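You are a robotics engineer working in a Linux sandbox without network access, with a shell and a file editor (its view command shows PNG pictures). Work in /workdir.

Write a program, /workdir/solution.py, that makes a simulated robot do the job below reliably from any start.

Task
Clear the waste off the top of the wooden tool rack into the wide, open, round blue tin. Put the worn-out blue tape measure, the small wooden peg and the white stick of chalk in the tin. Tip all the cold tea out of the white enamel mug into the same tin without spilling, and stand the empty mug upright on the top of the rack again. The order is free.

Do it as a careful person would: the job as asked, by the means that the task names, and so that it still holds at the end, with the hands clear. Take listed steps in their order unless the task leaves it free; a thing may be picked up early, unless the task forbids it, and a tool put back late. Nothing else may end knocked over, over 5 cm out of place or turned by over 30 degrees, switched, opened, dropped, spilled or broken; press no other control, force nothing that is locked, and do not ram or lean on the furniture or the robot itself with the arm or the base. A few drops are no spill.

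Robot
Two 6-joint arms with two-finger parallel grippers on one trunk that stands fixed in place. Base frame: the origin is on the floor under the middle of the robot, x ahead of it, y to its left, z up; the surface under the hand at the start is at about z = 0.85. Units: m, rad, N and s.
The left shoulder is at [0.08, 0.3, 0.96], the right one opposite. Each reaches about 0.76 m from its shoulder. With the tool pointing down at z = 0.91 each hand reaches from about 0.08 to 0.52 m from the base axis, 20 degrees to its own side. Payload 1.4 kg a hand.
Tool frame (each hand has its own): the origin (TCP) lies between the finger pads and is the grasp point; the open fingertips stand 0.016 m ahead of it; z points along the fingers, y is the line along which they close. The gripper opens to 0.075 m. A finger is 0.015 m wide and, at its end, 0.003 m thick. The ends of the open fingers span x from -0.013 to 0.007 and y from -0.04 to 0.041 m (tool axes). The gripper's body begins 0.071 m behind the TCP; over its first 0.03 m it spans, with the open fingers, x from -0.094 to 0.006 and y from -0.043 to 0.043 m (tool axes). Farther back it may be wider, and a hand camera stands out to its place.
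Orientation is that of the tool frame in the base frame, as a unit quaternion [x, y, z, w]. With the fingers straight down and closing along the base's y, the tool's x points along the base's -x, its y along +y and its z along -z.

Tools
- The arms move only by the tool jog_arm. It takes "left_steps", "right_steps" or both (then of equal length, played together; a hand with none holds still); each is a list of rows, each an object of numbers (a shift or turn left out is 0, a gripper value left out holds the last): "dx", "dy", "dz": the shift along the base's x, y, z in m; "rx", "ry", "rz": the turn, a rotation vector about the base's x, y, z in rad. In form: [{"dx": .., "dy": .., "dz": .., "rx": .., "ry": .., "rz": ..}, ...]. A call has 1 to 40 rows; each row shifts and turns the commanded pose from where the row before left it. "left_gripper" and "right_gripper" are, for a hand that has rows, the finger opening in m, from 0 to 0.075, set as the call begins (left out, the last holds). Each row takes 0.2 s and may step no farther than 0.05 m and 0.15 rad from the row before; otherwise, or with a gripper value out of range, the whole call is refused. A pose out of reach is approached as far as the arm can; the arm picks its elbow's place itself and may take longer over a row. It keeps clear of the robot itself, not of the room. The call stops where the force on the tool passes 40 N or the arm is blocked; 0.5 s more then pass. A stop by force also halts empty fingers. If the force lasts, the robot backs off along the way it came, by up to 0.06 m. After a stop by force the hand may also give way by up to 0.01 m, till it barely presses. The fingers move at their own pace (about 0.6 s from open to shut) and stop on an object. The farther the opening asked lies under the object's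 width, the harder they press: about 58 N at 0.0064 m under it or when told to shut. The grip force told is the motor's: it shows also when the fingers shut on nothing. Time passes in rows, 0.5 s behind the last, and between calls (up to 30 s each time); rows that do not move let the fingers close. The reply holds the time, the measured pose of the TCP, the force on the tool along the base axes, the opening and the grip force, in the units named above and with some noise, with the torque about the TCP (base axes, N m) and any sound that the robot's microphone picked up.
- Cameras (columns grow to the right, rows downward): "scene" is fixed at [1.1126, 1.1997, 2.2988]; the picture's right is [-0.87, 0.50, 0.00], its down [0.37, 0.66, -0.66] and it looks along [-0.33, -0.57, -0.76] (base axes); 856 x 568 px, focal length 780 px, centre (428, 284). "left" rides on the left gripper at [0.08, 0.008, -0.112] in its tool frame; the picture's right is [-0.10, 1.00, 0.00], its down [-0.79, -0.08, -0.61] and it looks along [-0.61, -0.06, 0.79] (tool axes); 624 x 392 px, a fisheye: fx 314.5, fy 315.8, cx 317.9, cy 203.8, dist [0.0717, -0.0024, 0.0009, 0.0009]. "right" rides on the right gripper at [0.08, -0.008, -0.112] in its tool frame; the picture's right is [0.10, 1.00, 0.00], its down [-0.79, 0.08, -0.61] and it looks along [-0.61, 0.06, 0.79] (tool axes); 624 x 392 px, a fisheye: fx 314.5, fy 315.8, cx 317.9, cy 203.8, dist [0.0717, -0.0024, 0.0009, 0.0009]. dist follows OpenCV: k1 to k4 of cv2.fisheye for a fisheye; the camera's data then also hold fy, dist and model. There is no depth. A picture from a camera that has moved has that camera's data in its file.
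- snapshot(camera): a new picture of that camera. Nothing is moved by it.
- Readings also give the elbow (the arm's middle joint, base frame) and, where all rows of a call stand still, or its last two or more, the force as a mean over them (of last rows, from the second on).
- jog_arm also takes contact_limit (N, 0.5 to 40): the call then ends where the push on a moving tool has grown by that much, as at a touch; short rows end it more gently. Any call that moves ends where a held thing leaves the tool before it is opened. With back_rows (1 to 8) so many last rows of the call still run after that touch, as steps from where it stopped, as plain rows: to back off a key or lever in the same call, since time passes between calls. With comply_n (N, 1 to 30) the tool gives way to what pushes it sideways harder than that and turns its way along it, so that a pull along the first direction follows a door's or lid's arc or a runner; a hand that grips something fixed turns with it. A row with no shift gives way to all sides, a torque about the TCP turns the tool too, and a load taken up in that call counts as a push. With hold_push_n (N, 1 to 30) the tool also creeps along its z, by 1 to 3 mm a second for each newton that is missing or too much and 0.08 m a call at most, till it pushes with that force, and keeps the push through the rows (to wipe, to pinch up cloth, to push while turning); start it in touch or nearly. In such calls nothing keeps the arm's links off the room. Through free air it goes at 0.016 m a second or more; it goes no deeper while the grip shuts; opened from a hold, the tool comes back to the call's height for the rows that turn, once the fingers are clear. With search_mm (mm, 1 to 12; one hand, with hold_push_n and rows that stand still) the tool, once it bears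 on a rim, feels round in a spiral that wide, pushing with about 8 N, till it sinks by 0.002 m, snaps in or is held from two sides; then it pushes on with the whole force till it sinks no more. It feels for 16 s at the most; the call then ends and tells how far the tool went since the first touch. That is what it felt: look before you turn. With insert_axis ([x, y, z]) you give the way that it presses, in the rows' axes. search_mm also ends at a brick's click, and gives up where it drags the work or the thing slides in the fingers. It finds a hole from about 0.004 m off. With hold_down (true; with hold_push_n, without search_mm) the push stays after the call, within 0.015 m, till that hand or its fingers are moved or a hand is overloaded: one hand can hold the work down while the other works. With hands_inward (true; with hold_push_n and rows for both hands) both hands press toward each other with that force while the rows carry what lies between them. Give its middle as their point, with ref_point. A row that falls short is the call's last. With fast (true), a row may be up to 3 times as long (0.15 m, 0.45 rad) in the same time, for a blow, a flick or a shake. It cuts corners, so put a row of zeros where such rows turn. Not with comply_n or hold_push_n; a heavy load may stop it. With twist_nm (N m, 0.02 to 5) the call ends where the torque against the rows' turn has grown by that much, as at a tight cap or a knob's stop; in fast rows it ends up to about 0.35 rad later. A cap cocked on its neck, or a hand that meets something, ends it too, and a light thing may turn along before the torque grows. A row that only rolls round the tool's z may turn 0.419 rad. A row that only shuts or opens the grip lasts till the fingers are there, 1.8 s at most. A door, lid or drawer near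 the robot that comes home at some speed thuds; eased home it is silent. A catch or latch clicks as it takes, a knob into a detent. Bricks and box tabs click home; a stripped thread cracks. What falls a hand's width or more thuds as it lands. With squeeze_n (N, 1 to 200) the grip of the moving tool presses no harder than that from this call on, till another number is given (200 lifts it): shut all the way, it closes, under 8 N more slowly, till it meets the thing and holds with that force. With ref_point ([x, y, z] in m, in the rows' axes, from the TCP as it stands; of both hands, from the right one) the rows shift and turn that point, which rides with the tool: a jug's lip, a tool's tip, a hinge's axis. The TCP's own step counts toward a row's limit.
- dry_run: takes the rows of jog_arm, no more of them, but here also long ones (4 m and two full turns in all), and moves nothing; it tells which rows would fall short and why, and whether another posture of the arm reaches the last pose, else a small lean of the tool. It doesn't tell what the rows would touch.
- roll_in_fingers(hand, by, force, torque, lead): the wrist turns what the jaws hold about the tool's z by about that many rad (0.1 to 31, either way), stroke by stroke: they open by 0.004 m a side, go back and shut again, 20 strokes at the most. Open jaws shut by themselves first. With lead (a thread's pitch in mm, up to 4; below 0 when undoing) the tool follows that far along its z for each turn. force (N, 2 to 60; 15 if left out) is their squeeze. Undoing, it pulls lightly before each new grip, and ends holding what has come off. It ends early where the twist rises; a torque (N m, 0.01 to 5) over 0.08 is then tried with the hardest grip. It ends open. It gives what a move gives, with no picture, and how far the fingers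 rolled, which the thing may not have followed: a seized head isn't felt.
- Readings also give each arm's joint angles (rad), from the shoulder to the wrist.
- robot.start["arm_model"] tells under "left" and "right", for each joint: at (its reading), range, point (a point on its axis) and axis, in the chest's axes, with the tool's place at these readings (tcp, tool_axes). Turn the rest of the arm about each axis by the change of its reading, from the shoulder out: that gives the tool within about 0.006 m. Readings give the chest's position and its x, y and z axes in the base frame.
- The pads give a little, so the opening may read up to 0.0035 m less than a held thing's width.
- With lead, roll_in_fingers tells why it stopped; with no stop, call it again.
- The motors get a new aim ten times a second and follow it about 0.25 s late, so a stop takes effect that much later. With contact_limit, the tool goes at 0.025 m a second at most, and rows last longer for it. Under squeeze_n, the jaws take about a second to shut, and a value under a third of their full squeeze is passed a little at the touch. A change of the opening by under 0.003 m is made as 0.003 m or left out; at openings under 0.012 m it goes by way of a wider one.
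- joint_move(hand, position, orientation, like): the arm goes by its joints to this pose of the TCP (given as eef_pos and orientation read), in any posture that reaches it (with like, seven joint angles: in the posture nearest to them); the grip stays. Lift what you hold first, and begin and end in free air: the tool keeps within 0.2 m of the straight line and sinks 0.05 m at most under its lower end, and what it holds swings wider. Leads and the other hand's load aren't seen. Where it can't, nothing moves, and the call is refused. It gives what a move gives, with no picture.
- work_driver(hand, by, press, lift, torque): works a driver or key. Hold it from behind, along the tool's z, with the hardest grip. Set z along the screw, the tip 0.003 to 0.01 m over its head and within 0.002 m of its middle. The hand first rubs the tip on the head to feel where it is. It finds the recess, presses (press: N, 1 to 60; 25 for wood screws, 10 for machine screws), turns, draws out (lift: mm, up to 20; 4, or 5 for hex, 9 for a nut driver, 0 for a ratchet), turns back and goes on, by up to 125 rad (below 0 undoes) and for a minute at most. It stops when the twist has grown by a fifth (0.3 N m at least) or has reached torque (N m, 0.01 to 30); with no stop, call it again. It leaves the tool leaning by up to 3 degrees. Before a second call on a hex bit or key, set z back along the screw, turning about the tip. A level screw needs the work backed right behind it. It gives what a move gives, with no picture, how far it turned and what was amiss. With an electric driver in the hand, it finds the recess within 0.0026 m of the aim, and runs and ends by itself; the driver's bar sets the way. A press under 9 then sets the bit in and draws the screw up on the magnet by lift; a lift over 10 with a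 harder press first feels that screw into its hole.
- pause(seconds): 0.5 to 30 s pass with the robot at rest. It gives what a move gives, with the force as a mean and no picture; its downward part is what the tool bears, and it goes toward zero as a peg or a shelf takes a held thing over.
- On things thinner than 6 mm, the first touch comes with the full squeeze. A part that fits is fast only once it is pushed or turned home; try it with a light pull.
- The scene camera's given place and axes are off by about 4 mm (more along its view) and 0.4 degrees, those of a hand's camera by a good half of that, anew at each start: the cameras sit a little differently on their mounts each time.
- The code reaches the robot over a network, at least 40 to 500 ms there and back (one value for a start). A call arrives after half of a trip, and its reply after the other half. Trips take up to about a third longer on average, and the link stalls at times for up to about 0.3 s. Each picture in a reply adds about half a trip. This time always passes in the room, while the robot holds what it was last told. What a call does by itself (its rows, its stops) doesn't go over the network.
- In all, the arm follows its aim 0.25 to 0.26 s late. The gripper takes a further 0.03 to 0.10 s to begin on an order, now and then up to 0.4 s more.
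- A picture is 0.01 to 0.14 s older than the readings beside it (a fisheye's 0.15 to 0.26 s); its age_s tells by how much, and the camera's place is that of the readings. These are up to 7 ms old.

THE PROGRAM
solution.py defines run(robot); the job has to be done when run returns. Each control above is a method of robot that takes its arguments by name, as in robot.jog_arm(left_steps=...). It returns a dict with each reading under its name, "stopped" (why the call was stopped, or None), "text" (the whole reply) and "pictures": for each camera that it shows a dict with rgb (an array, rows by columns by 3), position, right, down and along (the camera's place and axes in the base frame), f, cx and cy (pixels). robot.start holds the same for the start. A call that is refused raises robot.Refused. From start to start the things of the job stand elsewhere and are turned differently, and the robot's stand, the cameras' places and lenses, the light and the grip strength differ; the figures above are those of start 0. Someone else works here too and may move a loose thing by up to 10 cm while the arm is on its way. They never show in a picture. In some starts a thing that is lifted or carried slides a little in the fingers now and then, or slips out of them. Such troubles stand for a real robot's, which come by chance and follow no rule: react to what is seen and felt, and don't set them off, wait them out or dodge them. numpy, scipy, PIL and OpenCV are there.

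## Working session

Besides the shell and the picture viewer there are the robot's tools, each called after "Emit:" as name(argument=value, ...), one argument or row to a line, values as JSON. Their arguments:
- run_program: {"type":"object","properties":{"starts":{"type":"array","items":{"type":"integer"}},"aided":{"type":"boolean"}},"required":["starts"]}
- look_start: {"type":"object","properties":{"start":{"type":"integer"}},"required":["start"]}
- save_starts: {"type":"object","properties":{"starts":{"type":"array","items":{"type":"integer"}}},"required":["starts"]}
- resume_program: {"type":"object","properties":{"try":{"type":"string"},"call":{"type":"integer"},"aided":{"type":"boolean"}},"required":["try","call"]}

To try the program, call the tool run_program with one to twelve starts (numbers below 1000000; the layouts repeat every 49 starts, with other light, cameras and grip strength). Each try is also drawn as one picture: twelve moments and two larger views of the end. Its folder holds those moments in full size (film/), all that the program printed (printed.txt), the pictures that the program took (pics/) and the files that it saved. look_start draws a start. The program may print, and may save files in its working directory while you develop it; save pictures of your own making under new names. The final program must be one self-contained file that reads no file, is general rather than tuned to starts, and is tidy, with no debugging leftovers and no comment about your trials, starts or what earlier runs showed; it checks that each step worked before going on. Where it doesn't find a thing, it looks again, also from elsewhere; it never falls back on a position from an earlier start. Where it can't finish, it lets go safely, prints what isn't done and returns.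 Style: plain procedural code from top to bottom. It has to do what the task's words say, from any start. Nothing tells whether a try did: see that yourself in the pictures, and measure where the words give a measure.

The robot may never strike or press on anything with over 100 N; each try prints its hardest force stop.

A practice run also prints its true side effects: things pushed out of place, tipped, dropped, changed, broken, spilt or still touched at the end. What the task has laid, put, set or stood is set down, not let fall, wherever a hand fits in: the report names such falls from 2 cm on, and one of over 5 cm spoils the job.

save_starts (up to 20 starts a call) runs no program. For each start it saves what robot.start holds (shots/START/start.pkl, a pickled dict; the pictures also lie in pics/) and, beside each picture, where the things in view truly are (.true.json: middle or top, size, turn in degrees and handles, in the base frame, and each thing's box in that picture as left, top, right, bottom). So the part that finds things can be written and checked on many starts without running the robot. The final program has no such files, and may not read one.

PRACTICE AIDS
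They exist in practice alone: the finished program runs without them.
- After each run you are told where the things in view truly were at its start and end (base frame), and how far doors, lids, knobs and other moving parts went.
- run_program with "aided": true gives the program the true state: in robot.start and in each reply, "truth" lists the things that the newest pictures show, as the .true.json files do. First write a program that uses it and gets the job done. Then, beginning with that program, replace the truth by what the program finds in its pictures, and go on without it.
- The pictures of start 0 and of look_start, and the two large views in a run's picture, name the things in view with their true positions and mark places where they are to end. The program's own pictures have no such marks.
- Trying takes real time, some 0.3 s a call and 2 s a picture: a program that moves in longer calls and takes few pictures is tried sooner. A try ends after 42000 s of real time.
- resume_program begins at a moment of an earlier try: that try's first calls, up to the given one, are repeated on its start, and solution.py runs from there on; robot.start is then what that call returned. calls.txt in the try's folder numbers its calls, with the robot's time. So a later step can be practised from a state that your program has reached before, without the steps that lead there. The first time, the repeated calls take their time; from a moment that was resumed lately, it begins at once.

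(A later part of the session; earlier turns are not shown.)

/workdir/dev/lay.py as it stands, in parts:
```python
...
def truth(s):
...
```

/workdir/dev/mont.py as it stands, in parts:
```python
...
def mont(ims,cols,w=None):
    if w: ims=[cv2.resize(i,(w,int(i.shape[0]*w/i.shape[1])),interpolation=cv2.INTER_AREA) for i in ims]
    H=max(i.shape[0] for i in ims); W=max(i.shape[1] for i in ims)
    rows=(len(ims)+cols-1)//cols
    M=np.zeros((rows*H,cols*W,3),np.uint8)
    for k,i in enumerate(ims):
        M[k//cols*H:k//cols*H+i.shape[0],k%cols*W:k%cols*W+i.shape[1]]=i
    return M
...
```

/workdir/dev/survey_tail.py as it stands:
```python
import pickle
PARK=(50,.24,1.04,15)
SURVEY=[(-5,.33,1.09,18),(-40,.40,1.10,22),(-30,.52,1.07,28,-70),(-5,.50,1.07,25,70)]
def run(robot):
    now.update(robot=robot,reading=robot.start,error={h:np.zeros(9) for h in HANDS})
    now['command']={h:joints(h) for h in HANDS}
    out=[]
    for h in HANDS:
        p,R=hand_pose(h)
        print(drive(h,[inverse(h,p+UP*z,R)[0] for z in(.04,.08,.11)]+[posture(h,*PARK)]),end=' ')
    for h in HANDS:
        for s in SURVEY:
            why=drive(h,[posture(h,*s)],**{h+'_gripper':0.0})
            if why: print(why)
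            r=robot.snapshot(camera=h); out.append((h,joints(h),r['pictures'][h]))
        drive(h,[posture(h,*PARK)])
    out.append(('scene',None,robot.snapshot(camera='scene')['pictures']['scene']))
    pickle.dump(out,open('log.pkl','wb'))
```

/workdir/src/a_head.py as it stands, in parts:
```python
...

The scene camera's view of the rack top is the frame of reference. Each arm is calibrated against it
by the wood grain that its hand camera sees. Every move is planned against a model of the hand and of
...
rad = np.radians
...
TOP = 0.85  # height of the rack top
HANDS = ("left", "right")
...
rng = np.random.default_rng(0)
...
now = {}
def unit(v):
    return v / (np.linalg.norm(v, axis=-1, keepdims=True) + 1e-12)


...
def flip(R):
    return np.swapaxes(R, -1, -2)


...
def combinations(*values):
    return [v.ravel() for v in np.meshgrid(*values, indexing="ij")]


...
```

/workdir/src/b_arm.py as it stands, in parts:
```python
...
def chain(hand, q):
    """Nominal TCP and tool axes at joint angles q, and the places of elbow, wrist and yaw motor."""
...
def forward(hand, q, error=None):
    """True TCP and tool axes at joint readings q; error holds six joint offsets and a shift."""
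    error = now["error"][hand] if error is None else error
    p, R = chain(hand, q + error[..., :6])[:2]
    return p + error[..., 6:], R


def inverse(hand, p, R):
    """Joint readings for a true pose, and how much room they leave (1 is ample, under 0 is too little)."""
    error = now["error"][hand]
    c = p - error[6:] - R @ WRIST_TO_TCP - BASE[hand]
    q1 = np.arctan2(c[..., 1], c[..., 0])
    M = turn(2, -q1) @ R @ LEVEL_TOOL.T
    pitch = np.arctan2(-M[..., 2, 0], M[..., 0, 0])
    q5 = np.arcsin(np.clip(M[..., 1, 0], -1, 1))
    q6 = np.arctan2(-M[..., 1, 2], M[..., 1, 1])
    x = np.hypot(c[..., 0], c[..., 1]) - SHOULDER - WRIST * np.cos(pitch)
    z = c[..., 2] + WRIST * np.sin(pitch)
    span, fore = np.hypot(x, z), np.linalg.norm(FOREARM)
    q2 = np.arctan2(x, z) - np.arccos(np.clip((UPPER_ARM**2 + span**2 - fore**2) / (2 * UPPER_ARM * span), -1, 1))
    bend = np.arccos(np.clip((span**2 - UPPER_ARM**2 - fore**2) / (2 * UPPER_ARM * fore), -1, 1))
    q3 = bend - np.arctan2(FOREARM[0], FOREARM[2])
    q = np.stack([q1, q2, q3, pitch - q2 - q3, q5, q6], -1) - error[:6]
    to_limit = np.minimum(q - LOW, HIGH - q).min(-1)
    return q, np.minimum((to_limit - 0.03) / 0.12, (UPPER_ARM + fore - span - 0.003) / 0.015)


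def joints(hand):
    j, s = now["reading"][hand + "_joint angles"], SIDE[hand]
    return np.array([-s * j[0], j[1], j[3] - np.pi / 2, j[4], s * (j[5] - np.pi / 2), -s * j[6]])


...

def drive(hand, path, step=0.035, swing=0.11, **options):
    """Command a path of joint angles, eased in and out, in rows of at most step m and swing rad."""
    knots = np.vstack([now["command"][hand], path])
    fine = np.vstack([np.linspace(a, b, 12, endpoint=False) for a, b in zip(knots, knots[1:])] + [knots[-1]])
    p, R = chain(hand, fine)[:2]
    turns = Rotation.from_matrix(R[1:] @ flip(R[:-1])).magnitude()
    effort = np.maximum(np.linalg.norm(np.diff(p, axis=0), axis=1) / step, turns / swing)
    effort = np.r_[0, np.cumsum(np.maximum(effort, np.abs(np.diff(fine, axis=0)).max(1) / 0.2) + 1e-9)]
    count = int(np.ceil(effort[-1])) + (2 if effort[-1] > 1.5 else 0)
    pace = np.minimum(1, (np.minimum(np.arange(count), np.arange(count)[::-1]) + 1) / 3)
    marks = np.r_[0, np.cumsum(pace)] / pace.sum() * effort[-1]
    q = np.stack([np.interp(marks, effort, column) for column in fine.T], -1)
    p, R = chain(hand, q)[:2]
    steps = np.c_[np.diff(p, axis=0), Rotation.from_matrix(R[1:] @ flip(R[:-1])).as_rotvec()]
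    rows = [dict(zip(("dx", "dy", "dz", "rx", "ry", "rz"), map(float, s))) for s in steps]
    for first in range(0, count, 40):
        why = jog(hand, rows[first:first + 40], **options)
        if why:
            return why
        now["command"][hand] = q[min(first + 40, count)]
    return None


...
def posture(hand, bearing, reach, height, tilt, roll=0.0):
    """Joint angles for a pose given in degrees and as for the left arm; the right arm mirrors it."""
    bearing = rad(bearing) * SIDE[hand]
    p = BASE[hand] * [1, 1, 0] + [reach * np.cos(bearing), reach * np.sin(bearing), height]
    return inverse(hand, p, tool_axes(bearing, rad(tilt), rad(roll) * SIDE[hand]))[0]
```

```bash
cd /workdir; cat dev/cam.py dev/reg.py dev/mont.py dev/lay.py; cat dev/reg2.py; cat shots/0/*scene*.true.json | head -c 3000
```

```text
import numpy as np, cv2
from scipy.spatial.transform import Rotation as Rot
def axes(c): 
    u,_,v=np.linalg.svd(np.array([c['right'],c['down'],c['along']],float)); return u@v
def project(c,P,A=None,pos=None):
    A=axes(c) if A is None else A; pos=c['position'] if pos is None else pos
    X=(P-pos)@A.T
    if 'dist' not in c:
        z=np.maximum(X[...,2],1e-3)
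        return np.stack([c['cx']+c['f']*X[...,0]/z,c['cy']+c['f']*X[...,1]/z],-1)
    r=np.hypot(X[...,0],X[...,1])+1e-12; t=np.arctan2(r,X[...,2]); k=c['dist']; t2=t*t
    d=t*(1+t2*(k[0]+t2*(k[1]+t2*(k[2]+t2*k[3]))))/r
    return np.stack([c['cx']+c['f']*X[...,0]*d,c['cy']+c['fy']*X[...,1]*d],-1)
def sample(im,uv,border=0):
    uv=uv.astype(np.float32)
    return cv2.remap(im,uv[...,0],uv[...,1],cv2.INTER_LINEAR,borderValue=border)
def grid(res,z=.85,x=(.3,1.),y=(-.8,.65)):
    X,Y=np.meshgrid(np.arange(*x,res),np.arange(*y,res),indexing='ij')
    return np.stack([X,Y,X*0+z],-1)
def rays(c,uv,A=None):
    A=axes(c) if A is None else A; uv=np.asarray(uv,float)
    x=(uv[...,0]-c['cx'])/c['f']; y=(uv[...,1]-c['cy'])/c.get('fy',c['f'])
    if 'dist' not in c: d=np.stack([x,y,x*0+1],-1); return d/np.linalg.norm(d,axis=-1,keepdims=True)@A
    r=np.hypot(x,y)+1e-12; t=r.copy(); k=c['dist']
    for _ in range(8):
        t2=t*t; t=r/(1+t2*(k[0]+t2*(k[1]+t2*(k[2]+t2*k[3]))))
    return np.stack([x/r*np.sin(t),y/r*np.sin(t),np.cos(t)],-1)@A
import numpy as np, cv2
from scipy.spatial.transform import Rotation as Rot
from scipy.optimize import least_squares
from cam import *
RES=.002; X0,Y0=.3,-.8
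G=grid(RES)
def chroma(rgb):
    l=np.log(cv2.GaussianBlur(rgb.astype(np.float32),(0,0),.8)+4)
    return l[...,0]-l[...,1],l[...,1]-l[...,2],l.mean(-1)
def woodmask(rgb):
    a,b,l=chroma(rgb)
    m=(a>.1)&(a<.55)&(b>.12)&(b<.65)&(l>3.6)&(b<2.4*a)
    return m
def ortho(c,A=None,pos=None):
    uv=project(c,G,A,pos)
    m=sample(woodmask(c['rgb']).astype(np.float32),uv)>.99
    l=sample(np.log(c['rgb'][...,1].astype(np.float32)+c['rgb'][...,2]+8),uv)
    pos=c['position'] if pos is None else pos
    d=G-pos; m&=-d[...,2]>.3*np.linalg.norm(d,axis=-1)
    m=cv2.erode(m.astype(np.uint8),np.ones((5,5))).astype(np.float32)
    return l,m
def band(l,m,s1,s2):
    f=lambda s: cv2.GaussianBlur(l*m,(0,0),s)/(cv2.GaussianBlur(m,(0,0),s)+1e-4)
    b=(f(s1)-f(s2))*m
    return np.tanh(b/(2.5*np.sqrt((b**2).sum()/(m.sum()+1))+1e-6))
def look(im,P):
    from scipy.ndimage import map_coordinates
    return map_coordinates(im,[(P[...,0]-X0)/RES,(P[...,1]-Y0)/RES],order=1)
def register(c,ref):
    A=axes(c); pos=np.array(c['position']); rl,rm=ref
    l,m=ortho(c)
    if m.sum()<2000: return None
    b=band(l,m,2.5,10); rb=band(rl,rm,2.5,10)
    i=np.argwhere(m>0); i=i[np.random.default_rng(0).permutation(len(i))[:2500]]
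    D=G[i[:,0],i[:,1]]-pos; v=b[i[:,0],i[:,1]]
    g=np.radians(np.arange(-7,7.1,1.)); W=np.stack(np.meshgrid(g,g,g),-1).reshape(-1,3); W=W[np.linalg.norm(W,axis=1)<np.radians(8)]
    E=(Rot.from_rotvec(W).as_matrix().astype(np.float32)@D.T.astype(np.float32))
    t=(.85-pos[2])/np.minimum(E[:,2],-1e-3)
    r=cv2.remap(rb,((pos[1]+E[:,1]*t-Y0)/RES).astype(np.float32),((pos[0]+E[:,0]*t-X0)/RES).astype(np.float32),cv2.INTER_LINEAR)
    sc=r@v/np.sqrt((v@v)*((r*r).sum(1)+.2*(v@v)))
    x=np.r_[W[sc.argmax()],0,0,0]
    for s1,s2 in((2.5,10),(1.5,7),(1.,5)):
        A1=A@Rot.from_rotvec(x[:3]).as_matrix().T; p1=pos+x[3:]
        l,m=ortho(c,A1,p1); m=m*rm
        if m.sum()<1000: return None
        b=band(l,m,s1,s2); rb=band(rl,m,s1,s2)
        i=np.argwhere(cv2.erode(m,np.ones((3,3)))>0); i=i[np.random.default_rng(0).permutation(len(i))[:8000]]
        D=Rot.from_rotvec(x[:3]).inv().apply(G[i[:,0],i[:,1]]-p1); v=b[i[:,0],i[:,1]]
        def res(x):
            E=Rot.from_rotvec(x[:3]).apply(D); p=pos+x[3:]
            return np.r_[look(rb,p+E*((.85-p[2])/E[:,2:]))-v,x[3:]/.02]
        o=least_squares(res,x,loss='soft_l1',f_scale=.3,x_scale=[.01]*3+[.003]*3,diff_step=None,max_nfev=25); x=o.x
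    r=o.fun[:-3]+v
    return x,sc.max(),r@v/np.sqrt((r@r)*(v@v)),m.sum()
if __name__=='__main__':
    import pickle,sys,time
    from kin import *
    np.set_printoptions(precision=1,suppress=True,linewidth=200)
    for run in sys.argv[1:]:
        L=pickle.load(open(f'runs/{run}/log.pkl','rb')); ref=ortho(L[0][2]); out=[]
        for h,r,p in L:
            if h=='scene': continue
            t=time.time(); o=register(p,ref)
            if o is None or o[2]<.45: continue
            x=o[0]; q=own(h,r[h+'_joint angles']); tcp=np.array(r[h+'_eef_pos']); R=Rot.from_quat(r[h+'_orientation']).as_matrix()
            e=p['position']+x[3:]+Rot.from_rotvec(x[:3]).apply(tcp-p['position'])-tcp
            print(h[0],np.degrees(q).round(),'rot',np.degrees(x[:3]),'tool',np.degrees(x[:3])@R,'cam',x[3:]*1e3,'tcp',e*1e3,'%.2f %.2f %d'%o[1:])
            out.append((h,q,x,e,o[2],o[3]))
        pickle.dump(out,open(f'runs/{run}/reg.pkl','wb'))
import sys,cv2,numpy as np,pickle
def mont(ims,cols,w=None):
    if w: ims=[cv2.resize(i,(w,int(i.shape[0]*w/i.shape[1])),interpolation=cv2.INTER_AREA) for i in ims]
    H=max(i.shape[0] for i in ims); W=max(i.shape[1] for i in ims)
    rows=(len(ims)+cols-1)//cols
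    M=np.zeros((rows*H,cols*W,3),np.uint8)
    for k,i in enumerate(ims):
        M[k//cols*H:k//cols*H+i.shape[0],k%cols*W:k%cols*W+i.shape[1]]=i
    return M
if __name__=='__main__':
    ims=[]
    for s in sys.argv[2:]:
        S=pickle.load(open(f'shots/{s}/start.pkl','rb'))
        i=S['pictures']['scene']['rgb'][:,:,::-1].copy()
        cv2.putText(i,s,(5,30),0,1,(0,255,255),2); ims.append(i)
    cv2.imwrite(sys.argv[1],mont(ims,2))
import json,numpy as np
def truth(s):
    T={}
    for k in (s%49,s%49+49):
        for c in('scene','left','right'):
            try: L=json.load(open(f'/workdir/dev/shots/{k}/pics/000_{c}.true.json'))['things']
            except FileNotFoundError: continue
            for t in L:
                n=t['name']
                if n=='wood stain tin': n+=' R' if t['centre'][1]<0 else ' L'
                T.setdefault(n,t)
    m=T['enamel mug']; a=np.radians(m['yaw']); m['axis']=np.array(m['centre'][:2])-.016*np.array([np.cos(a),np.sin(a)])
    return T
from reg import *
from mkref import rack
from kin import *
import pickle,sys
np.set_printoptions(precision=1,suppress=True,linewidth=200)
ref=pickle.load(open('ref.pkl','rb'))
for run in sys.argv[1:]:
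    L=pickle.load(open(f'runs/{run}/log.pkl','rb')); out=[]; d=rack(int(run.split('start')[1]))
    for h,r,p in L:
        if h=='scene': continue
        p=dict(p); p0=p['position']; p['position']=p0-d; o=register(p,ref)
        if o is None or o[2]<.7 or o[3]<5000: continue
        x=o[0]; q=own(h,r[h+'_joint angles']); tcp=np.array(r[h+'_eef_pos']); R=Rot.from_quat(r[h+'_orientation']).as_matrix()
        e=p0+x[3:]+Rot.from_rotvec(x[:3]).apply(tcp-p0)-tcp
        print(h[0],np.degrees(q).round(),'rot',np.degrees(x[:3]),'tcp',e*1e3,'%.2f %.2f %d'%o[1:])
        out.append((h,q,x,e,o[2],o[3]))
    pickle.dump(out,open(f'runs/{run}/reg.pkl','wb'))cat: 'shots/0/*scene*.true.json': No such file or directory
```

```bash
cd /workdir/dev; cat > v1.py <<'E'
import pickle,sys,cv2
from mont import mont
L=pickle.load(open(f'runs/008_start{sys.argv[1]}/log.pkl','rb'))
ims=[p['rgb'][::-1,::-1,::-1] if h!='scene' else p['rgb'][:,:,::-1] for h,q,p in L]
cv2.imwrite('m1.png',mont(ims,3,600))
E
python v1.py 5; ls shots/0 shots/0/pics; python -c "
import json
d=json.load(open('shots/0/pics/000_scene.true.json'))
for t in d['things']: print(t)
"
```

```text
shots/0:
pics
start.pkl

shots/0/pics:
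000_left.json
000_left.png
000_left.true.json
000_right.json
000_right.png
000_right.true.json
000_scene.json
000_scene.png
000_scene.true.json
{'name': 'tape measure', 'centre': [0.49, -0.189, 0.883], 'size': [0.072, 0.032, 0.067], 'yaw': -81.0, 'tilt': 1, 'foot_top_z': [0.85, 0.917], 'box': [361, 184, 386, 216]}
{'name': 'biscuit tin', 'centre': [0.625, 0.077, 0.892], 'size': [0.196, 0.196, 0.085], 'yaw': -91.0, 'tilt': 0, 'foot_top_z': [0.85, 0.935], 'box': [331, 239, 415, 324]}
{'name': 'chalk stick', 'centre': [0.5, 0.211, 0.856], 'size': [0.08, 0.012, 0.011], 'yaw': 177.0, 'tilt': 0, 'foot_top_z': [0.85, 0.861], 'box': [431, 300, 463, 317]}
{'name': 'beech peg', 'centre': [0.608, 0.386, 0.859], 'size': [0.06, 0.02, 0.017], 'yaw': 4.0, 'tilt': 0, 'foot_top_z': [0.85, 0.867], 'box': [432, 371, 459, 390]}
{'name': 'enamel mug', 'centre': [0.735, 0.277, 0.89], 'size': [0.118, 0.086, 0.08], 'yaw': -76.0, 'tilt': 0, 'foot_top_z': [0.85, 0.93], 'handles': [[0.748, 0.222, 0.901]], 'box': [351, 338, 395, 390]}
{'name': 'tool rack top', 'top': [0.65, -0.1, 0.85], 'size': [1.12, 0.48], 'yaw': -90.0}
{'name': 'wood stain tin', 'centre': [0.62, -0.346, 0.912], 'size': [0.11, 0.11, 0.125], 'yaw': -90.0, 'tilt': 0, 'foot_top_z': [0.85, 0.975], 'box': [278, 140, 326, 203]}
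{'name': 'crane pendant in button', 'centre': [0.464, -0.59, 0.909], 'handles': [[0.464, -0.59, 0.914]], 'moves': 'slides', 'axis': [0.0, 0.0, -1.0], 'now': -0.0, 'shut_open': [0.0, 0.004], 'box': [314, 103, 322, 110]}
{'name': 'crane pendant out button', 'centre': [0.516, -0.59, 0.909], 'handles': [[0.516, -0.59, 0.914]], 'moves': 'slides', 'axis': [0.0, 0.0, -1.0], 'now': -0.0, 'shut_open': [0.0, 0.004], 'box': [297, 109, 305, 115]}
{'name': 'crane pendant', 'centre': [0.55, -0.59, 0.875], 'size': [0.072, 0.34, 0.05], 'yaw': -90.0, 'tilt': 0, 'foot_top_z': [0.85, 0.9], 'box': [232, 101, 346, 151]}
{'name': 'crane pendant down button', 'centre': [0.568, -0.59, 0.909], 'handles': [[0.568, -0.59, 0.914]], 'moves': 'slides', 'axis': [0.0, 0.0, -1.0], 'now': -0.0, 'shut_open': [0.0, 0.004], 'box': [281, 114, 289, 121]}
{'name': 'crane pendant up button', 'centre': [0.62, -0.59, 0.909], 'handles': [[0.62, -0.59, 0.914]], 'moves': 'slides', 'axis': [0.0, 0.0, -1.0], 'now': -0.0, 'shut_open': [0.0, 0.004], 'box': [264, 120, 272, 127]}
{'name': 'wood stain tin', 'centre': [0.77, 0.47, 0.912], 'size': [0.11, 0.11, 0.125], 'yaw': -60.0, 'tilt': 0, 'foot_top_z': [0.85, 0.975], 'box': [368, 389, 426, 469]}
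{'name': 'crane pendant stop switch', 'centre': [0.682, -0.59, 0.915], 'handles': [[0.682, -0.59, 0.922]], 'moves': 'turns', 'axis': [0.0, 0.0, -1.0], 'pivot': [0.682, -0.59, 0.9], 'now': 0.0, 'shut_open': [0.0, 90.0], 'box': [242, 120, 253, 135]}
```

View /workdir/dev/m1.png

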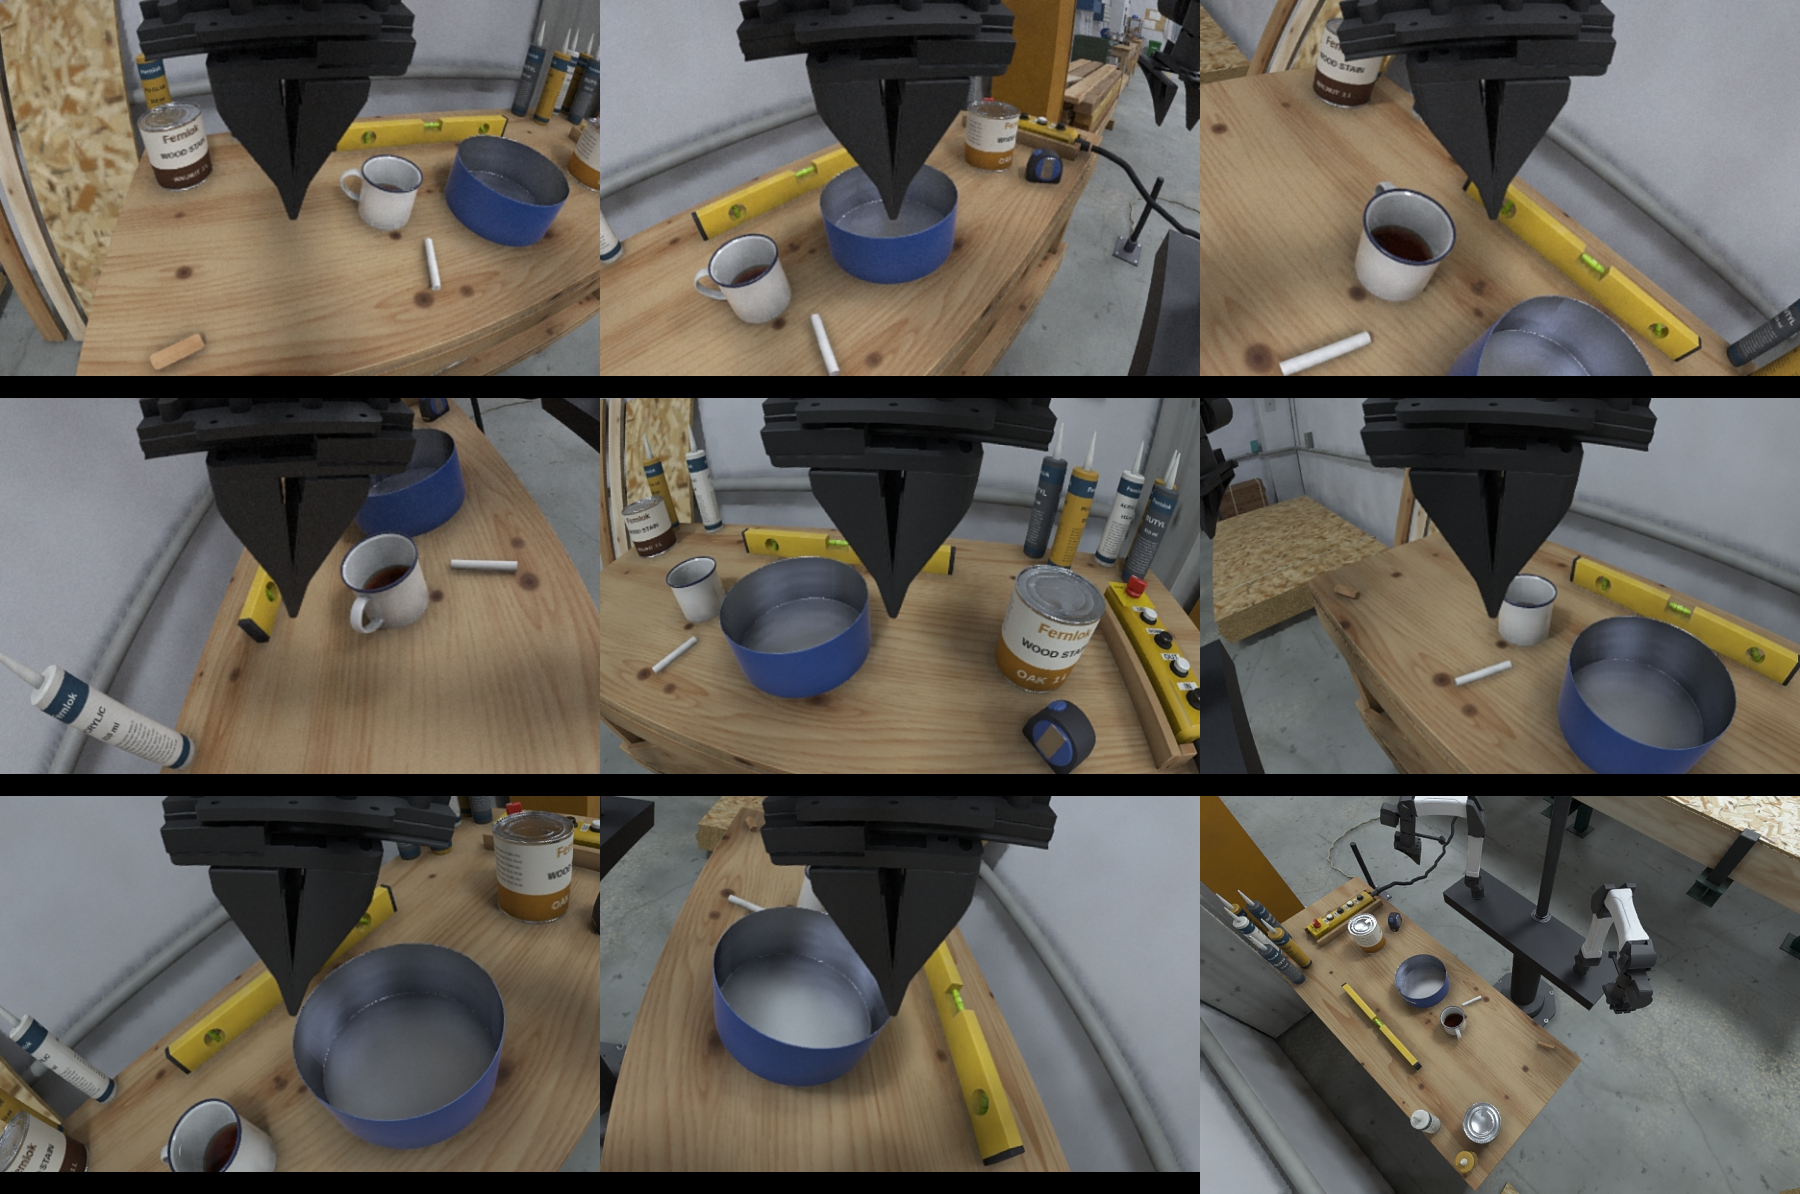

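```bash
cd /workdir/dev; python - <<'E'
import pickle,numpy as np
S=pickle.load(open('shots/5/start.pkl','rb'))
for k,v in S.items():
    if k not in('pictures','text'): print(k,str(v)[:150])
for c in('left','scene'):
    print({k:v for k,v in S['pictures'][c].items() if k!='rgb'})
L=pickle.load(open('runs/008_start5/log.pkl','rb'))
print(L[1][1],{k:v for k,v in L[1][2].items() if k!='rgb'})
E
cat mkref.py; cat fitq.py | head -40
```

```text
stopped None
time_s 0.0
left_eef_pos [0.3988, 0.2999, 0.8849]
left_orientation [0.004, 1.0, 0.003, 0.003]
left_force [-0.1, 0.0, 0.1]
left_moment [0.03, 0.01, 0.02]
left_width 0.075
left_gripper_force 0.0
left_joint angles [0.005, 0.468, 0.0, 1.627, 1.042, 1.578, -0.003]
left_elbow [0.1989, 0.2989, 1.1959]
right_eef_pos [0.3145, -0.5488, 0.8868]
right_orientation [0.002, 1.0, -0.002, 0.005]
right_force [0.9, -0.2, 0.9]
right_moment [0.02, 0.0, -0.01]
right_width 0.075
right_gripper_force 0.1
right_joint angles [-0.696, 0.483, 0.0, 1.593, 1.054, 1.567, -0.693]
right_elbow [0.169, -0.3909, 1.194]
chest position [0.0, 0.0001, 0.9599]
chest axes [[1.0, 0.0, 0.0], [0.0, 1.0, 0.0], [0.0, 0.0, 1.0]]
arm_model {'left': {'at': [0.00436, 0.46705, 0.0, 1.62612, 1.04144, 1.57725, -0.00436], 'range': [[-2.58309, 3.01942], [-1.53589, 2.05949], [0.0, 0.0], [0.03491
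{'position': array([0.3192, 0.3071, 0.9957]), 'right': array([0.1058, 0.9943, 0.009 ]), 'down': array([ 0.7822, -0.0889,  0.6166]), 'along': array([ 0.6139, -0.0582, -0.7872]), 'f': 314.5, 'cx': 317.9, 'cy': 203.8, 'fy': 315.8, 'dist': array([ 0.0717, -0.0024,  0.0009,  0.0009]), 'model': 'fisheye', 'age_s': 0.173}
{'position': array([0.8014, 0.5068, 1.9542]), 'right': array([-0.6764,  0.7365,  0.    ]), 'down': array([ 0.6558,  0.6022, -0.4552]), 'along': array([-0.3353, -0.3079, -0.8904]), 'f': 445.2, 'cx': 428.0, 'cy': 284.0, 'age_s': 0.084}
[-0.693       0.45       -0.80079633  1.487      -0.00479633 -0.        ] {'position': array([0.2854, 0.122 , 1.1693]), 'right': array([0.7057, 0.7075, 0.0391]), 'down': array([ 0.3006, -0.3488,  0.8876]), 'along': array([ 0.6416, -0.6146, -0.4589]), 'f': 314.5, 'cx': 317.9, 'cy': 203.8, 'fy': 315.8, 'dist': array([ 0.0717, -0.0024,  0.0009,  0.0009]), 'model': 'fisheye', 'age_s': 0.194}
import pickle,json,numpy as np,cv2
from reg import *
import reg
def rack(s):
    s=s%49
    for k in (s,s+49):
        for c in('scene','left','right'):
            try: T=json.load(open(f'shots/{k}/pics/000_{c}.true.json'))['things']
            except FileNotFoundError: continue
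            for t in T:
                if t['name']=='tool rack top': return np.array(t['top'])-[.65,-.15,.85]
    for c in('scene','left','right'):
        for t in json.load(open(f'shots/{s}/pics/000_{c}.true.json'))['things']:
            if t['name']=='crane pendant': return np.array(t['centre'])-[.55,-.64,.875]
if __name__=='__main__':
    C=[]
    for s in range(60):
        c=dict(pickle.load(open(f'shots/{s}/start.pkl','rb'))['pictures']['scene']); c['position']=c['position']-rack(s); C.append(c)
    T=((G[...,0]>.412)&(G[...,0]<.888)&(abs(G[...,1]+.15)<.558)).astype(np.float32)
    def build(xs):
        S=[]
        for c,x in zip(C,xs):
            if x is None: continue
            l,m=ortho(c,axes(c)@Rot.from_rotvec(x[:3]).as_matrix().T,c['position']+x[3:])
            f=cv2.GaussianBlur(l*m,(0,0),20)/(cv2.GaussianBlur(m,(0,0),20)+1e-4)
            S.append(np.where(m>0,l-f,np.nan))
        S=np.array(S); m=((~np.isnan(S)).sum(0)>=min(4,len(S)))*T
        return np.nan_to_num(np.nanmedian(S,0)).astype(np.float32),m.astype(np.float32)
    import warnings; warnings.simplefilter('ignore')
    ref=build([np.zeros(6) if k==1 else None for k in range(60)])
    for it in range(2):
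        os_=[register(c,ref) for c in C]
        xs=[o[0] if o and o[2]>.5 else None for o in os_]
        sh=[]
        for c,x in zip(C,xs):
            if x is None: continue
            P=np.array([[.5,-.4,.85],[.5,.2,.85],[.8,-.4,.85],[.8,.2,.85]]); E=Rot.from_rotvec(x[:3]).apply(P-c['position']); p=c['position']+x[3:]
            sh.append(p+E*((.85-p[2])/E[:,2:])-P)
        sh=np.array(sh); print(len(sh),sh.mean(0).round(4).tolist(),sh.std(0).round(4).tolist())
        ref=build(xs)
    P=P[:,:2]; Hm=cv2.getPerspectiveTransform(((P+sh.mean(0)[:,:2]-[X0,Y0])/RES)[:,::-1].astype(np.float32),((P-[X0,Y0])/RES)[:,::-1].astype(np.float32))
    ref=tuple(cv2.warpPerspective(r,Hm,r.shape[::-1],flags=cv2.INTER_CUBIC if k==0 else cv2.INTER_NEAREST) for k,r in enumerate(ref))
    pickle.dump(ref,open('ref.pkl','wb')); cv2.imwrite('m1.png',np.clip(128+ref[0]*400,0,255)*ref[1])
import pickle,sys,numpy as np
from kin import *
from scipy.optimize import least_squares
np.set_printoptions(precision=1,suppress=True,linewidth=200)
for run in sys.argv[1:]:
    O=pickle.load(open(f'runs/{run}/reg.pkl','rb'))
    for h in('left','right'):
        D=[o for o in O if o[0]==h and o[5]>7600]
        q=np.array([o[1] for o in D]); w=np.array([o[2][:3] for o in D]); e=np.array([o[3] for o in D])
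        p0,R0_,_=fk(h,q)
        for name,n in(('dq',6),('dq+t',9)):
            def res(x):
                p,R,_=fk(h,q+x[:6]); p=p+(x[6:9] if n>6 else 0)
                return np.r_[(np.degrees(Rot.from_matrix(R@R0_.transpose(0,2,1)).as_rotvec()-w)/.3).ravel(),((p-p0-e)/.002).ravel(),x[6:]/.02]
            o=least_squares(res,np.zeros(n),loss='soft_l1'); r=o.fun[:6*len(D)].reshape(2,-1,3)
            print(run,h,len(D),name,np.degrees(o.x[:6]),o.x[6:]*1e3,'rms deg',np.sqrt((r[0]**2).mean(0)).round(2)*.3,'mm',np.sqrt((r[1]**2).mean(0))*2)
```

```bash
cd /workdir; python - <<'E'
s=open('src/b_arm.py').read()
s=s.replace('''def inverse(hand, p, R):
    """Joint readings for a true pose, and how much room they leave (1 is ample, under 0 is too little)."""
    error = now["error"][hand]
''','''def inverse(hand, p, R, error=None):
    """Joint readings for a true pose, and how much room they leave (1 is ample, under 0 is too little)."""
    error = now["error"][hand] if error is None else error
''')
open('src/b_arm.py','w').write(s)
E
cat > src/c_camera.py <<'E'


# ---------------------------------------------------------------- the cameras

CELL = 0.002
GRID = np.stack(np.meshgrid(np.arange(0.3, 1.0, CELL), np.arange(-0.85, 0.7, CELL), TOP, indexing="ij"), -1)[:, :, 0]
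DOUBT = np.r_[rad([1.0, 1.0, 1.0, 2.5, 2.5, 1.5]), 0.006, 0.006, 0.006]  # likely size of an arm's errors
FINGER = np.array([[0.0075, 0, 0.014], [-0.006, 0, 0.014], [0.0075, 0.003, 0.014], [-0.006, 0.003, 0.014],
                   [0.0075, 0.007, -0.012], [0.0075, 0.024, -0.057], [0.0075, 0.024, -0.072], [0.0075, 0, -0.072],
                   [-0.045, 0, -0.057], [-0.045, 0.024, -0.057]])
PALM = np.stack(combinations([-0.09, 0.014], [-0.056, 0.056], [-0.115, -0.066]), -1)


def picture_axes(picture):
    u, _, v = np.linalg.svd(np.array([picture["right"], picture["down"], picture["along"]], float))
    return (u @ v).T


def camera_mount(hand):
    """Place and axes of a hand's camera in its tool frame."""
    picture = now["robot"].start["pictures"][hand]
    p, R = chain(hand, joints(hand))[:2]
    return R.T @ (picture["position"] - p), R.T @ picture_axes(picture)


def camera_pose(view, error=None):
    if view["hand"] is None:
        return view["position"], picture_axes(view)
    p, R = forward(view["hand"], view["q"], error)
    offset, axes = now["mount"][view["hand"]]
    return p + R @ offset, R @ axes


def pixels(view, points):
    """Pixels of points that are given in the camera's own frame."""
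    off_axis = np.hypot(points[..., 0], points[..., 1]) + 1e-9
    if "dist" in view:
        angle = np.arctan2(off_axis, points[..., 2])
        scale = angle * np.polyval(np.r_[view["dist"][::-1], 1], angle**2) / off_axis
    else:
        scale = 1 / np.maximum(points[..., 2], 1e-3)
    return points[..., :2] * scale[..., None] * [view["f"], view.get("fy", view["f"])] + [view["cx"], view["cy"]]


def project(view, points):
    p, R = camera_pose(view)
    return pixels(view, (points - p) @ R)


def sample(image, uv):
    values = ndimage.map_coordinates(image, [uv[..., 1].ravel(), uv[..., 0].ravel()], order=1, output=np.float32)
    return values.reshape(uv.shape[:-1])


def on_grid(image, points):
    return sample(image, (points[..., 1::-1] - GRID[0, 0, 1::-1]) / CELL)


def blur(image, sigma):
    return cv2.GaussianBlur(image.astype(np.float32), (0, 0), sigma)


def shrink(mask, cells):
    return cv2.erode(mask.astype(np.uint8), np.ones((2 * cells + 1,) * 2)) > 0


def fingers(opening):
    """The corners of both fingers in the tool frame."""
    return [(FINGER + [0, opening / 2, 0]) * [1, side, 1] for side in (1, -1)]


def make_view(picture, hand, opening):
    """A picture with the arm's posture, the pixels that the gripper leaves clear, and its colours."""
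    view = dict(picture, hand=hand)
    hidden = np.zeros(picture["rgb"].shape[:2], np.uint8)
    if hand:
        offset, axes = now["mount"][hand]
        R = picture_axes(picture) @ axes.T
        view["q"] = inverse(hand, picture["position"] - R @ offset, R, np.zeros(9))[0]
        for part in fingers(opening) + [PALM]:
            cv2.fillConvexPoly(hidden, cv2.convexHull(np.int32(pixels(view, (part - offset) @ axes))), 1)
    view["clear"] = shrink(hidden == 0, 6).astype(np.float32)
    r, g, b = np.log(blur(picture["rgb"], 0.7) + 4).transpose(2, 0, 1)
    red, yellow = r - g, g - b
    wood = (red > 0.1) & (red < 0.55) & (yellow > 0.12) & (yellow < 0.65) & (g > 3.6) & (yellow < 2.4 * red)
    view.update(red=red, yellow=yellow, light=g, wood=wood.astype(np.float32))
    return view


def top_view(view):
    """The brightness of the rack top as one view sees it, on the grid, and where it shows bare wood."""
    uv = project(view, GRID)
    steep = unit(GRID - camera_pose(view)[0])[..., 2] < -0.3
    return sample(view["light"], uv), shrink((sample(view["wood"], uv) > 0.99) & steep, 2)


def grain(light, bare, fine, coarse):
    """The wood's pattern between two scales, at even contrast."""
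    band = bare * np.subtract(*[blur(light * bare, s) / (blur(bare, s) + 1e-4) for s in (fine, coarse)])
    return np.tanh(band / (2.5 * np.sqrt((band**2).sum() / (bare.sum() + 1)) + 1e-6))


def grain_patch(view, scales, count):
    """Sight lines of a view to bare wood, the pattern seen along them, and the pattern to match it to."""
    light, bare = top_view(view)
    wanted, known = now["reference"]
    if scales[0] < 2:
        bare = known = bare & known
    cells = np.flatnonzero(shrink(bare, 1))
    cells = rng.choice(cells, min(len(cells) * count // 30000, count), replace=False)
    p, R = camera_pose(view)
    return (GRID.reshape(-1, 3)[cells] - p) @ R, grain(light, bare, *scales).ravel()[cells], grain(wanted, known, *scales)


def grain_found(view, error):
    """The reference pattern where a view's sight lines meet the top, if the arm had this error."""
    lines, _, wanted = view["patch"]
    p, R = camera_pose(view, error)
    lines = lines @ flip(R)
    return on_grid(wanted, p[..., None, :] + lines * (TOP - p[..., None, 2:]) / np.minimum(lines[..., 2:], -1e-3))


def grain_match(views, error):
    seen = np.concatenate([view["patch"][1] for view in views])
    found = np.concatenate([grain_found(view, error) for view in views], -1)
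    return found @ seen / np.sqrt((seen @ seen) * ((found**2).sum(-1) + 0.1 * (seen @ seen)) + 1e-9)


def fit_error(views, error, weights=None):
    def misfit(x):
        parts = [grain_found(view, x * DOUBT) - view["patch"][1] for view in views]
        return np.concatenate([part * w for part, w in zip(parts, weights or [1] * len(views))] + [1.5 * x])

    def slope(x):
        return np.stack([misfit(x + step) - misfit(x - step) for step in 0.02 * np.eye(9)], -1) / 0.04

    return least_squares(misfit, error / DOUBT, slope, loss="soft_l1", f_scale=0.3, max_nfev=20).x * DOUBT


def calibrate(hand, views):
    """Find the arm's errors from scratch. Returns how well the grain then matches, from 0 to 1."""
    for view in views:
        view["patch"] = grain_patch(view, (3, 12), 700)
    trials = rng.normal(size=(4000, 9)) * DOUBT
    for spread in (0.3, 0.15, 0.0):
        best = trials[np.argsort(-grain_match(views, trials))[:20]]
        trials = np.vstack([best, np.repeat(best, 60, 0) + rng.normal(size=(1200, 9)) * DOUBT * spread])
    fits = np.array([fit_error(views, error) for error in best[:4]])
    now["error"][hand] = fits[np.argmax(grain_match(views, fits))]
    for scales in ((2.5, 10), (1.5, 7), (1.0, 5)):
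        for view in views:
            view["patch"] = grain_patch(view, scales, 5000)
        now["error"][hand] = fit_error(views, now["error"][hand])
    return grain_match(views, now["error"][hand])
E
cd dev; cat > lib.py <<'E'
import pickle,types,sys,time,glob
src=''.join(open(f).read() for f in sorted(glob.glob('/workdir/src/[a-y]_*.py')))
open('/tmp/lib_src.py','w').write(src)
exec(compile(src,'/tmp/lib_src.py','exec'))
from lay import truth
from mont import mont
np.set_printoptions(precision=1,suppress=True,linewidth=200)
def load(s,run='008'):
    S=pickle.load(open(f'/workdir/shots/{s}/start.pkl','rb'))
    now.clear(); now.update(robot=types.SimpleNamespace(start=S),reading=S,error={h:np.zeros(9) for h in HANDS})
    now['mount']={h:camera_mount(h) for h in HANDS}
    L=pickle.load(open(f'/workdir/runs/{run}_start{s}/log.pkl','rb'))
    V=[make_view(p,None if h=='scene' else h,0.) for h,q,p in L]
    now['reference']=top_view(V[-1])
    return L,V
E
cat > t1.py <<'E'
from lib import *
out={}
for s in (2,5,19,21,27,37,39,48):
    L,V=load(s)
    for h in HANDS:
        vs=[v for v in V if v['hand']==h]; t=time.time()
        m=calibrate(h,vs); e=now['error'][h]
        print(s,h,'%.2f'%m,np.degrees(e[:6]),e[6:]*1e3,[round(float(grain_match([v],e)),2) for v in vs],'%.1fs'%(time.time()-t),'dq',max(np.abs(v['q']-l[1]).max() for v,l in zip(V,L) if v['hand']==h).round(4))
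    out[s]=dict(now['error'])
pickle.dump(out,open('err.pkl','wb'))
E
python t1.py
```

```text
2 left 0.39 [ 0.1 -0.8  0.2  2.3  2.6 -0.3] [0.3 3.7 0.7] [0.54, 0.47, 0.31, 0.24] 4.5s dq 0.1276
2 right 0.55 [ 0.9 -0.5 -0.4  0.5 -0.7  2.2] [-6.1 -0.2 -7.9] [0.45, 0.64, 0.36, 0.81] 4.6s dq 0.0348
5 left 0.65 [-0.   2.4 -6.4  7.9  0.2  0.5] [ 18.5 -13.6 -11.8] [0.6, 0.7, 0.58, 0.71] 5.0s dq 0.0188
5 right 0.74 [-0.2  0.9 -0.1  0.5  0.8  1.1] [ 10.4 -14.6   3.6] [0.74, 0.67, 0.8, 0.74] 4.4s dq 0.0498
19 left 0.67 [ 0.5  0.9 -2.4  2.8 -1.9  2.7] [  3.4 -12.6   1.6] [0.58, 0.65, 0.56, 0.85] 4.3s dq 0.0465
19 right 0.72 [ 0.2  2.8 -1.9  1.4 -0.3 -1.2] [ -9.4 -19.4  14.2] [0.69, 0.69, 0.67, 0.84] 4.3s dq 0.0948
21 left 0.54 [ 0.2  5.1 -5.9  5.   2.1  2.5] [-6.5 -7.4 13.1] [0.46, 0.56, 0.76, 0.4] 4.5s dq 0.0485
21 right 0.73 [ 1.7 -1.1 -0.3 -0.5 -1.9 -0.3] [-7.9 -1.9 -6.3] [0.67, 0.74, 0.74, 0.77] 4.5s dq 0.0308
27 left 0.66 [-0.9 -1.7 -0.2  0.8 -0.  -4.7] [ 6.1  1.8 -4.7] [0.68, 0.6, 0.66, 0.7] 4.2s dq 0.0218
27 right 0.58 [ 0.9  1.5 -2.1  3.1 -0.4  3.1] [  2.4 -11.2   3.5] [0.7, 0.55, 0.37, 0.72] 4.1s dq 0.0537
37 left 0.41 [-1.5  0.6 -2.3 -0.9  1.  -0.3] [-8.1  7.1 -2.8] [0.23, 0.6, 0.19, 0.6] 4.9s dq 0.0278
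37 right 0.62 [-0.7 -0.2 -2.5  0.1  0.6 -3.7] [-3.4  8.3 -4. ] [0.57, 0.49, 0.73, 0.69] 4.1s dq 0.0428
39 left 0.69 [-1.6  0.3 -2.1 -0.1  3.8 -0.3] [-2.1  5.9  0.3] [0.69, 0.62, 0.72, 0.78] 3.4s dq 0.0207
39 right 0.60 [-0.3  0.3 -3.4 -0.2  0.1 -4.7] [-8.   7.3 -3.9] [0.42, 0.67, 0.71, 0.73] 3.5s dq 0.0568
48 left 0.45 [ 1.7  4.8 -8.1  5.9  1.8 -1.1] [ -0.2 -20.6   4. ] [0.5, 0.65, 0.39, 0.12] 4.1s dq 0.031
48 right 0.58 [ 2.6 -1.6  2.2  1.2 -0.6  3.4] [ 23.9 -24.3  -1.4] [0.55, 0.66, 0.56, 0.54] 5.0s dq 0.0211
```

```bash
cd /workdir/dev; cat > t2.py <<'E'
from lib import *
L,V=load(5)
for (h,q,p),v in zip(L[:8],V): print(h,np.degrees(v['q']),np.degrees(q-v['q']))
for s in [(50,.24,1.04,15),(0,.30,1.06,15),(-5,.33,1.07,20),(-40,.40,1.07,24),(-40,.40,1.08,28),(-30,.52,1.05,30,-70),(-5,.50,1.05,28,70),(-30,.50,1.06,32,-70),(-5,.48,1.06,32,70),(10,.28,1.05,12),(-45,.33,1.06,18)]:
    print(s,np.degrees(posture('left',*s)))
T=[truth(s) for s in range(49)]
for n in('beech peg','chalk stick','tape measure','enamel mug','biscuit tin'):
    c=np.array([t[n]['centre'] for t in T if n in t]); print(n,len(c),c.min(0)*100,c.max(0)*100)
im=np.full((800,1500,3),255,np.uint8)
for t in T:
    for n,col in(('beech peg',(0,128,255)),('chalk stick',(128,128,128)),('tape measure',(0,0,0)),('enamel mug',(0,0,255)),('biscuit tin',(255,0,0))):
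        if n in t:
            c=t[n]['centre']; cv2.circle(im,(int(750-c[1]*1000),int(1000-c[0]*1000)+0),6,col,-1)
for y in(.3,-.3): cv2.circle(im,(int(750-y*1000),940),470,(0,160,0),1); cv2.circle(im,(int(750-y*1000),940),660,(0,160,0),1)
cv2.imwrite('m1.png',cv2.resize(im[100:700],None,fx=.7,fy=.7,interpolation=cv2.INTER_AREA))
E
python t2.py
```

```text
left [ -4.8  11.  -24.1  84.6  -0.1  -0. ] [ 0.   0.2 -0.3  0.2 -0.1  0. ]
left [-39.8  25.6 -45.5  85.   -0.2  -0. ] [ 0.1  0.2 -0.4  0.2 -0.1  0. ]
left [-25.2  47.1 -68.   76.6  -2.1 -65.4] [ 0.1  0.5 -1.1  0.5 -0.   0.1]
left [-10.5  45.7 -66.9  77.5   2.1  64.7] [ 0.   0.  -0.2  0.1 -0.1 -0.1]
right [  5.   11.5 -24.5  85.    0.    0.1] [-0.1 -0.2  0.3  0.   0.1 -0. ]
right [ 39.8  26.1 -46.5  87.8   0.2   0.1] [-0.1 -0.1  0.3 -0.1  0.  -0. ]
right [ 24.9  50.3 -76.2  87.9   2.4  65.1] [ 0.1 -1.4  2.9 -1.4 -0.1 -0.1]
right [ 10.5  46.2 -69.5  87.2  -2.3 -64.7] [-0.1 -0.1  0.3 -0.   0.2  0. ]
(50, 0.24, 1.04, 15) [50.  -9.6  8.8 75.7  0.  -0. ]
(0, 0.3, 1.06, 15) [ 0.   4.6 -9.4 79.8  0.  -0. ]
(-5, 0.33, 1.07, 20) [ -5.    7.2 -14.1  76.9  -0.    0. ]
(-40, 0.4, 1.07, 24) [-40.   20.1 -29.6  75.5  -0.   -0. ]
(-40, 0.4, 1.08, 28) [-40.   16.3 -25.8  71.5  -0.    0. ]
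(-30, 0.52, 1.05, 30, -70) [-24.7  37.9 -46.9  69.1  -2.6 -65.4]
(-5, 0.5, 1.05, 28, 70) [-10.4  33.8 -40.9  69.2   2.5  65.2]
(-30, 0.5, 1.06, 32, -70) [-24.4  29.2 -34.3  63.2  -2.9 -65.3]
(-5, 0.48, 1.06, 32, 70) [-10.8  23.5 -25.8  60.4   3.1  65. ]
(10, 0.28, 1.05, 12) [10.   2.4 -4.8 80.5 -0.   0. ]
(-45, 0.33, 1.06, 18) [-45.    8.4 -13.4  77.   -0.    0. ]
beech peg 49 [40.   8.5 85.9] [64.7 48.1 85.9]
chalk stick 49 [36.3 -3.1 85.6] [59.7 32.6 85.6]
tape measure 49 [ 37.4 -50.   88.3] [ 66.7 -16.9  88.3]
enamel mug 49 [54.9  2.  89. ] [80.1 40.4 89. ]
biscuit tin 49 [ 41.9 -27.7  89.2] [65.2 11.6 89.2]
```

View /workdir/dev/m1.png

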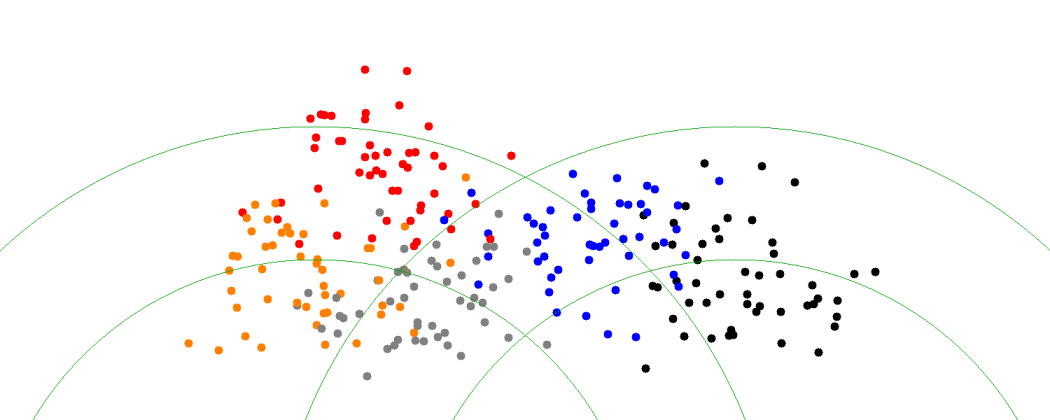

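```bash
cd /workdir; python - <<'E'
s=open('src/b_arm.py').read()
s=s.replace('def drive(hand, path, step=0.035, swing=0.11, **options):','def drive(hand, path, step=0.035, swing=0.11, rest=0, **options):')
s=s.replace('''for s in steps]
    for first in range(0, count, 40):''','''for s in steps] + [{}] * rest
    for first in range(0, len(rows), 40):''')
open('src/b_arm.py','w').write(s)
s=open('dev/survey_tail.py').read()
s=s.replace("SURVEY=[(-5,.33,1.09,18),(-40,.40,1.10,22),(-30,.52,1.07,28,-70),(-5,.50,1.07,25,70)]","SURVEY=[(15,.27,1.05,12),(-45,.33,1.06,18),(-28,.50,1.06,30,-70),(-12,.38,1.07,24),(-3,.48,1.06,30,70)]")
s=s.replace("why=drive(h,[posture(h,*s)],","why=drive(h,[posture(h,*s)],rest=2,")
open('dev/survey_tail.py','w').write(s)
E
cat src/a_head.py src/b_arm.py dev/survey_tail.py > solution.py
```

```text
(no output)
```

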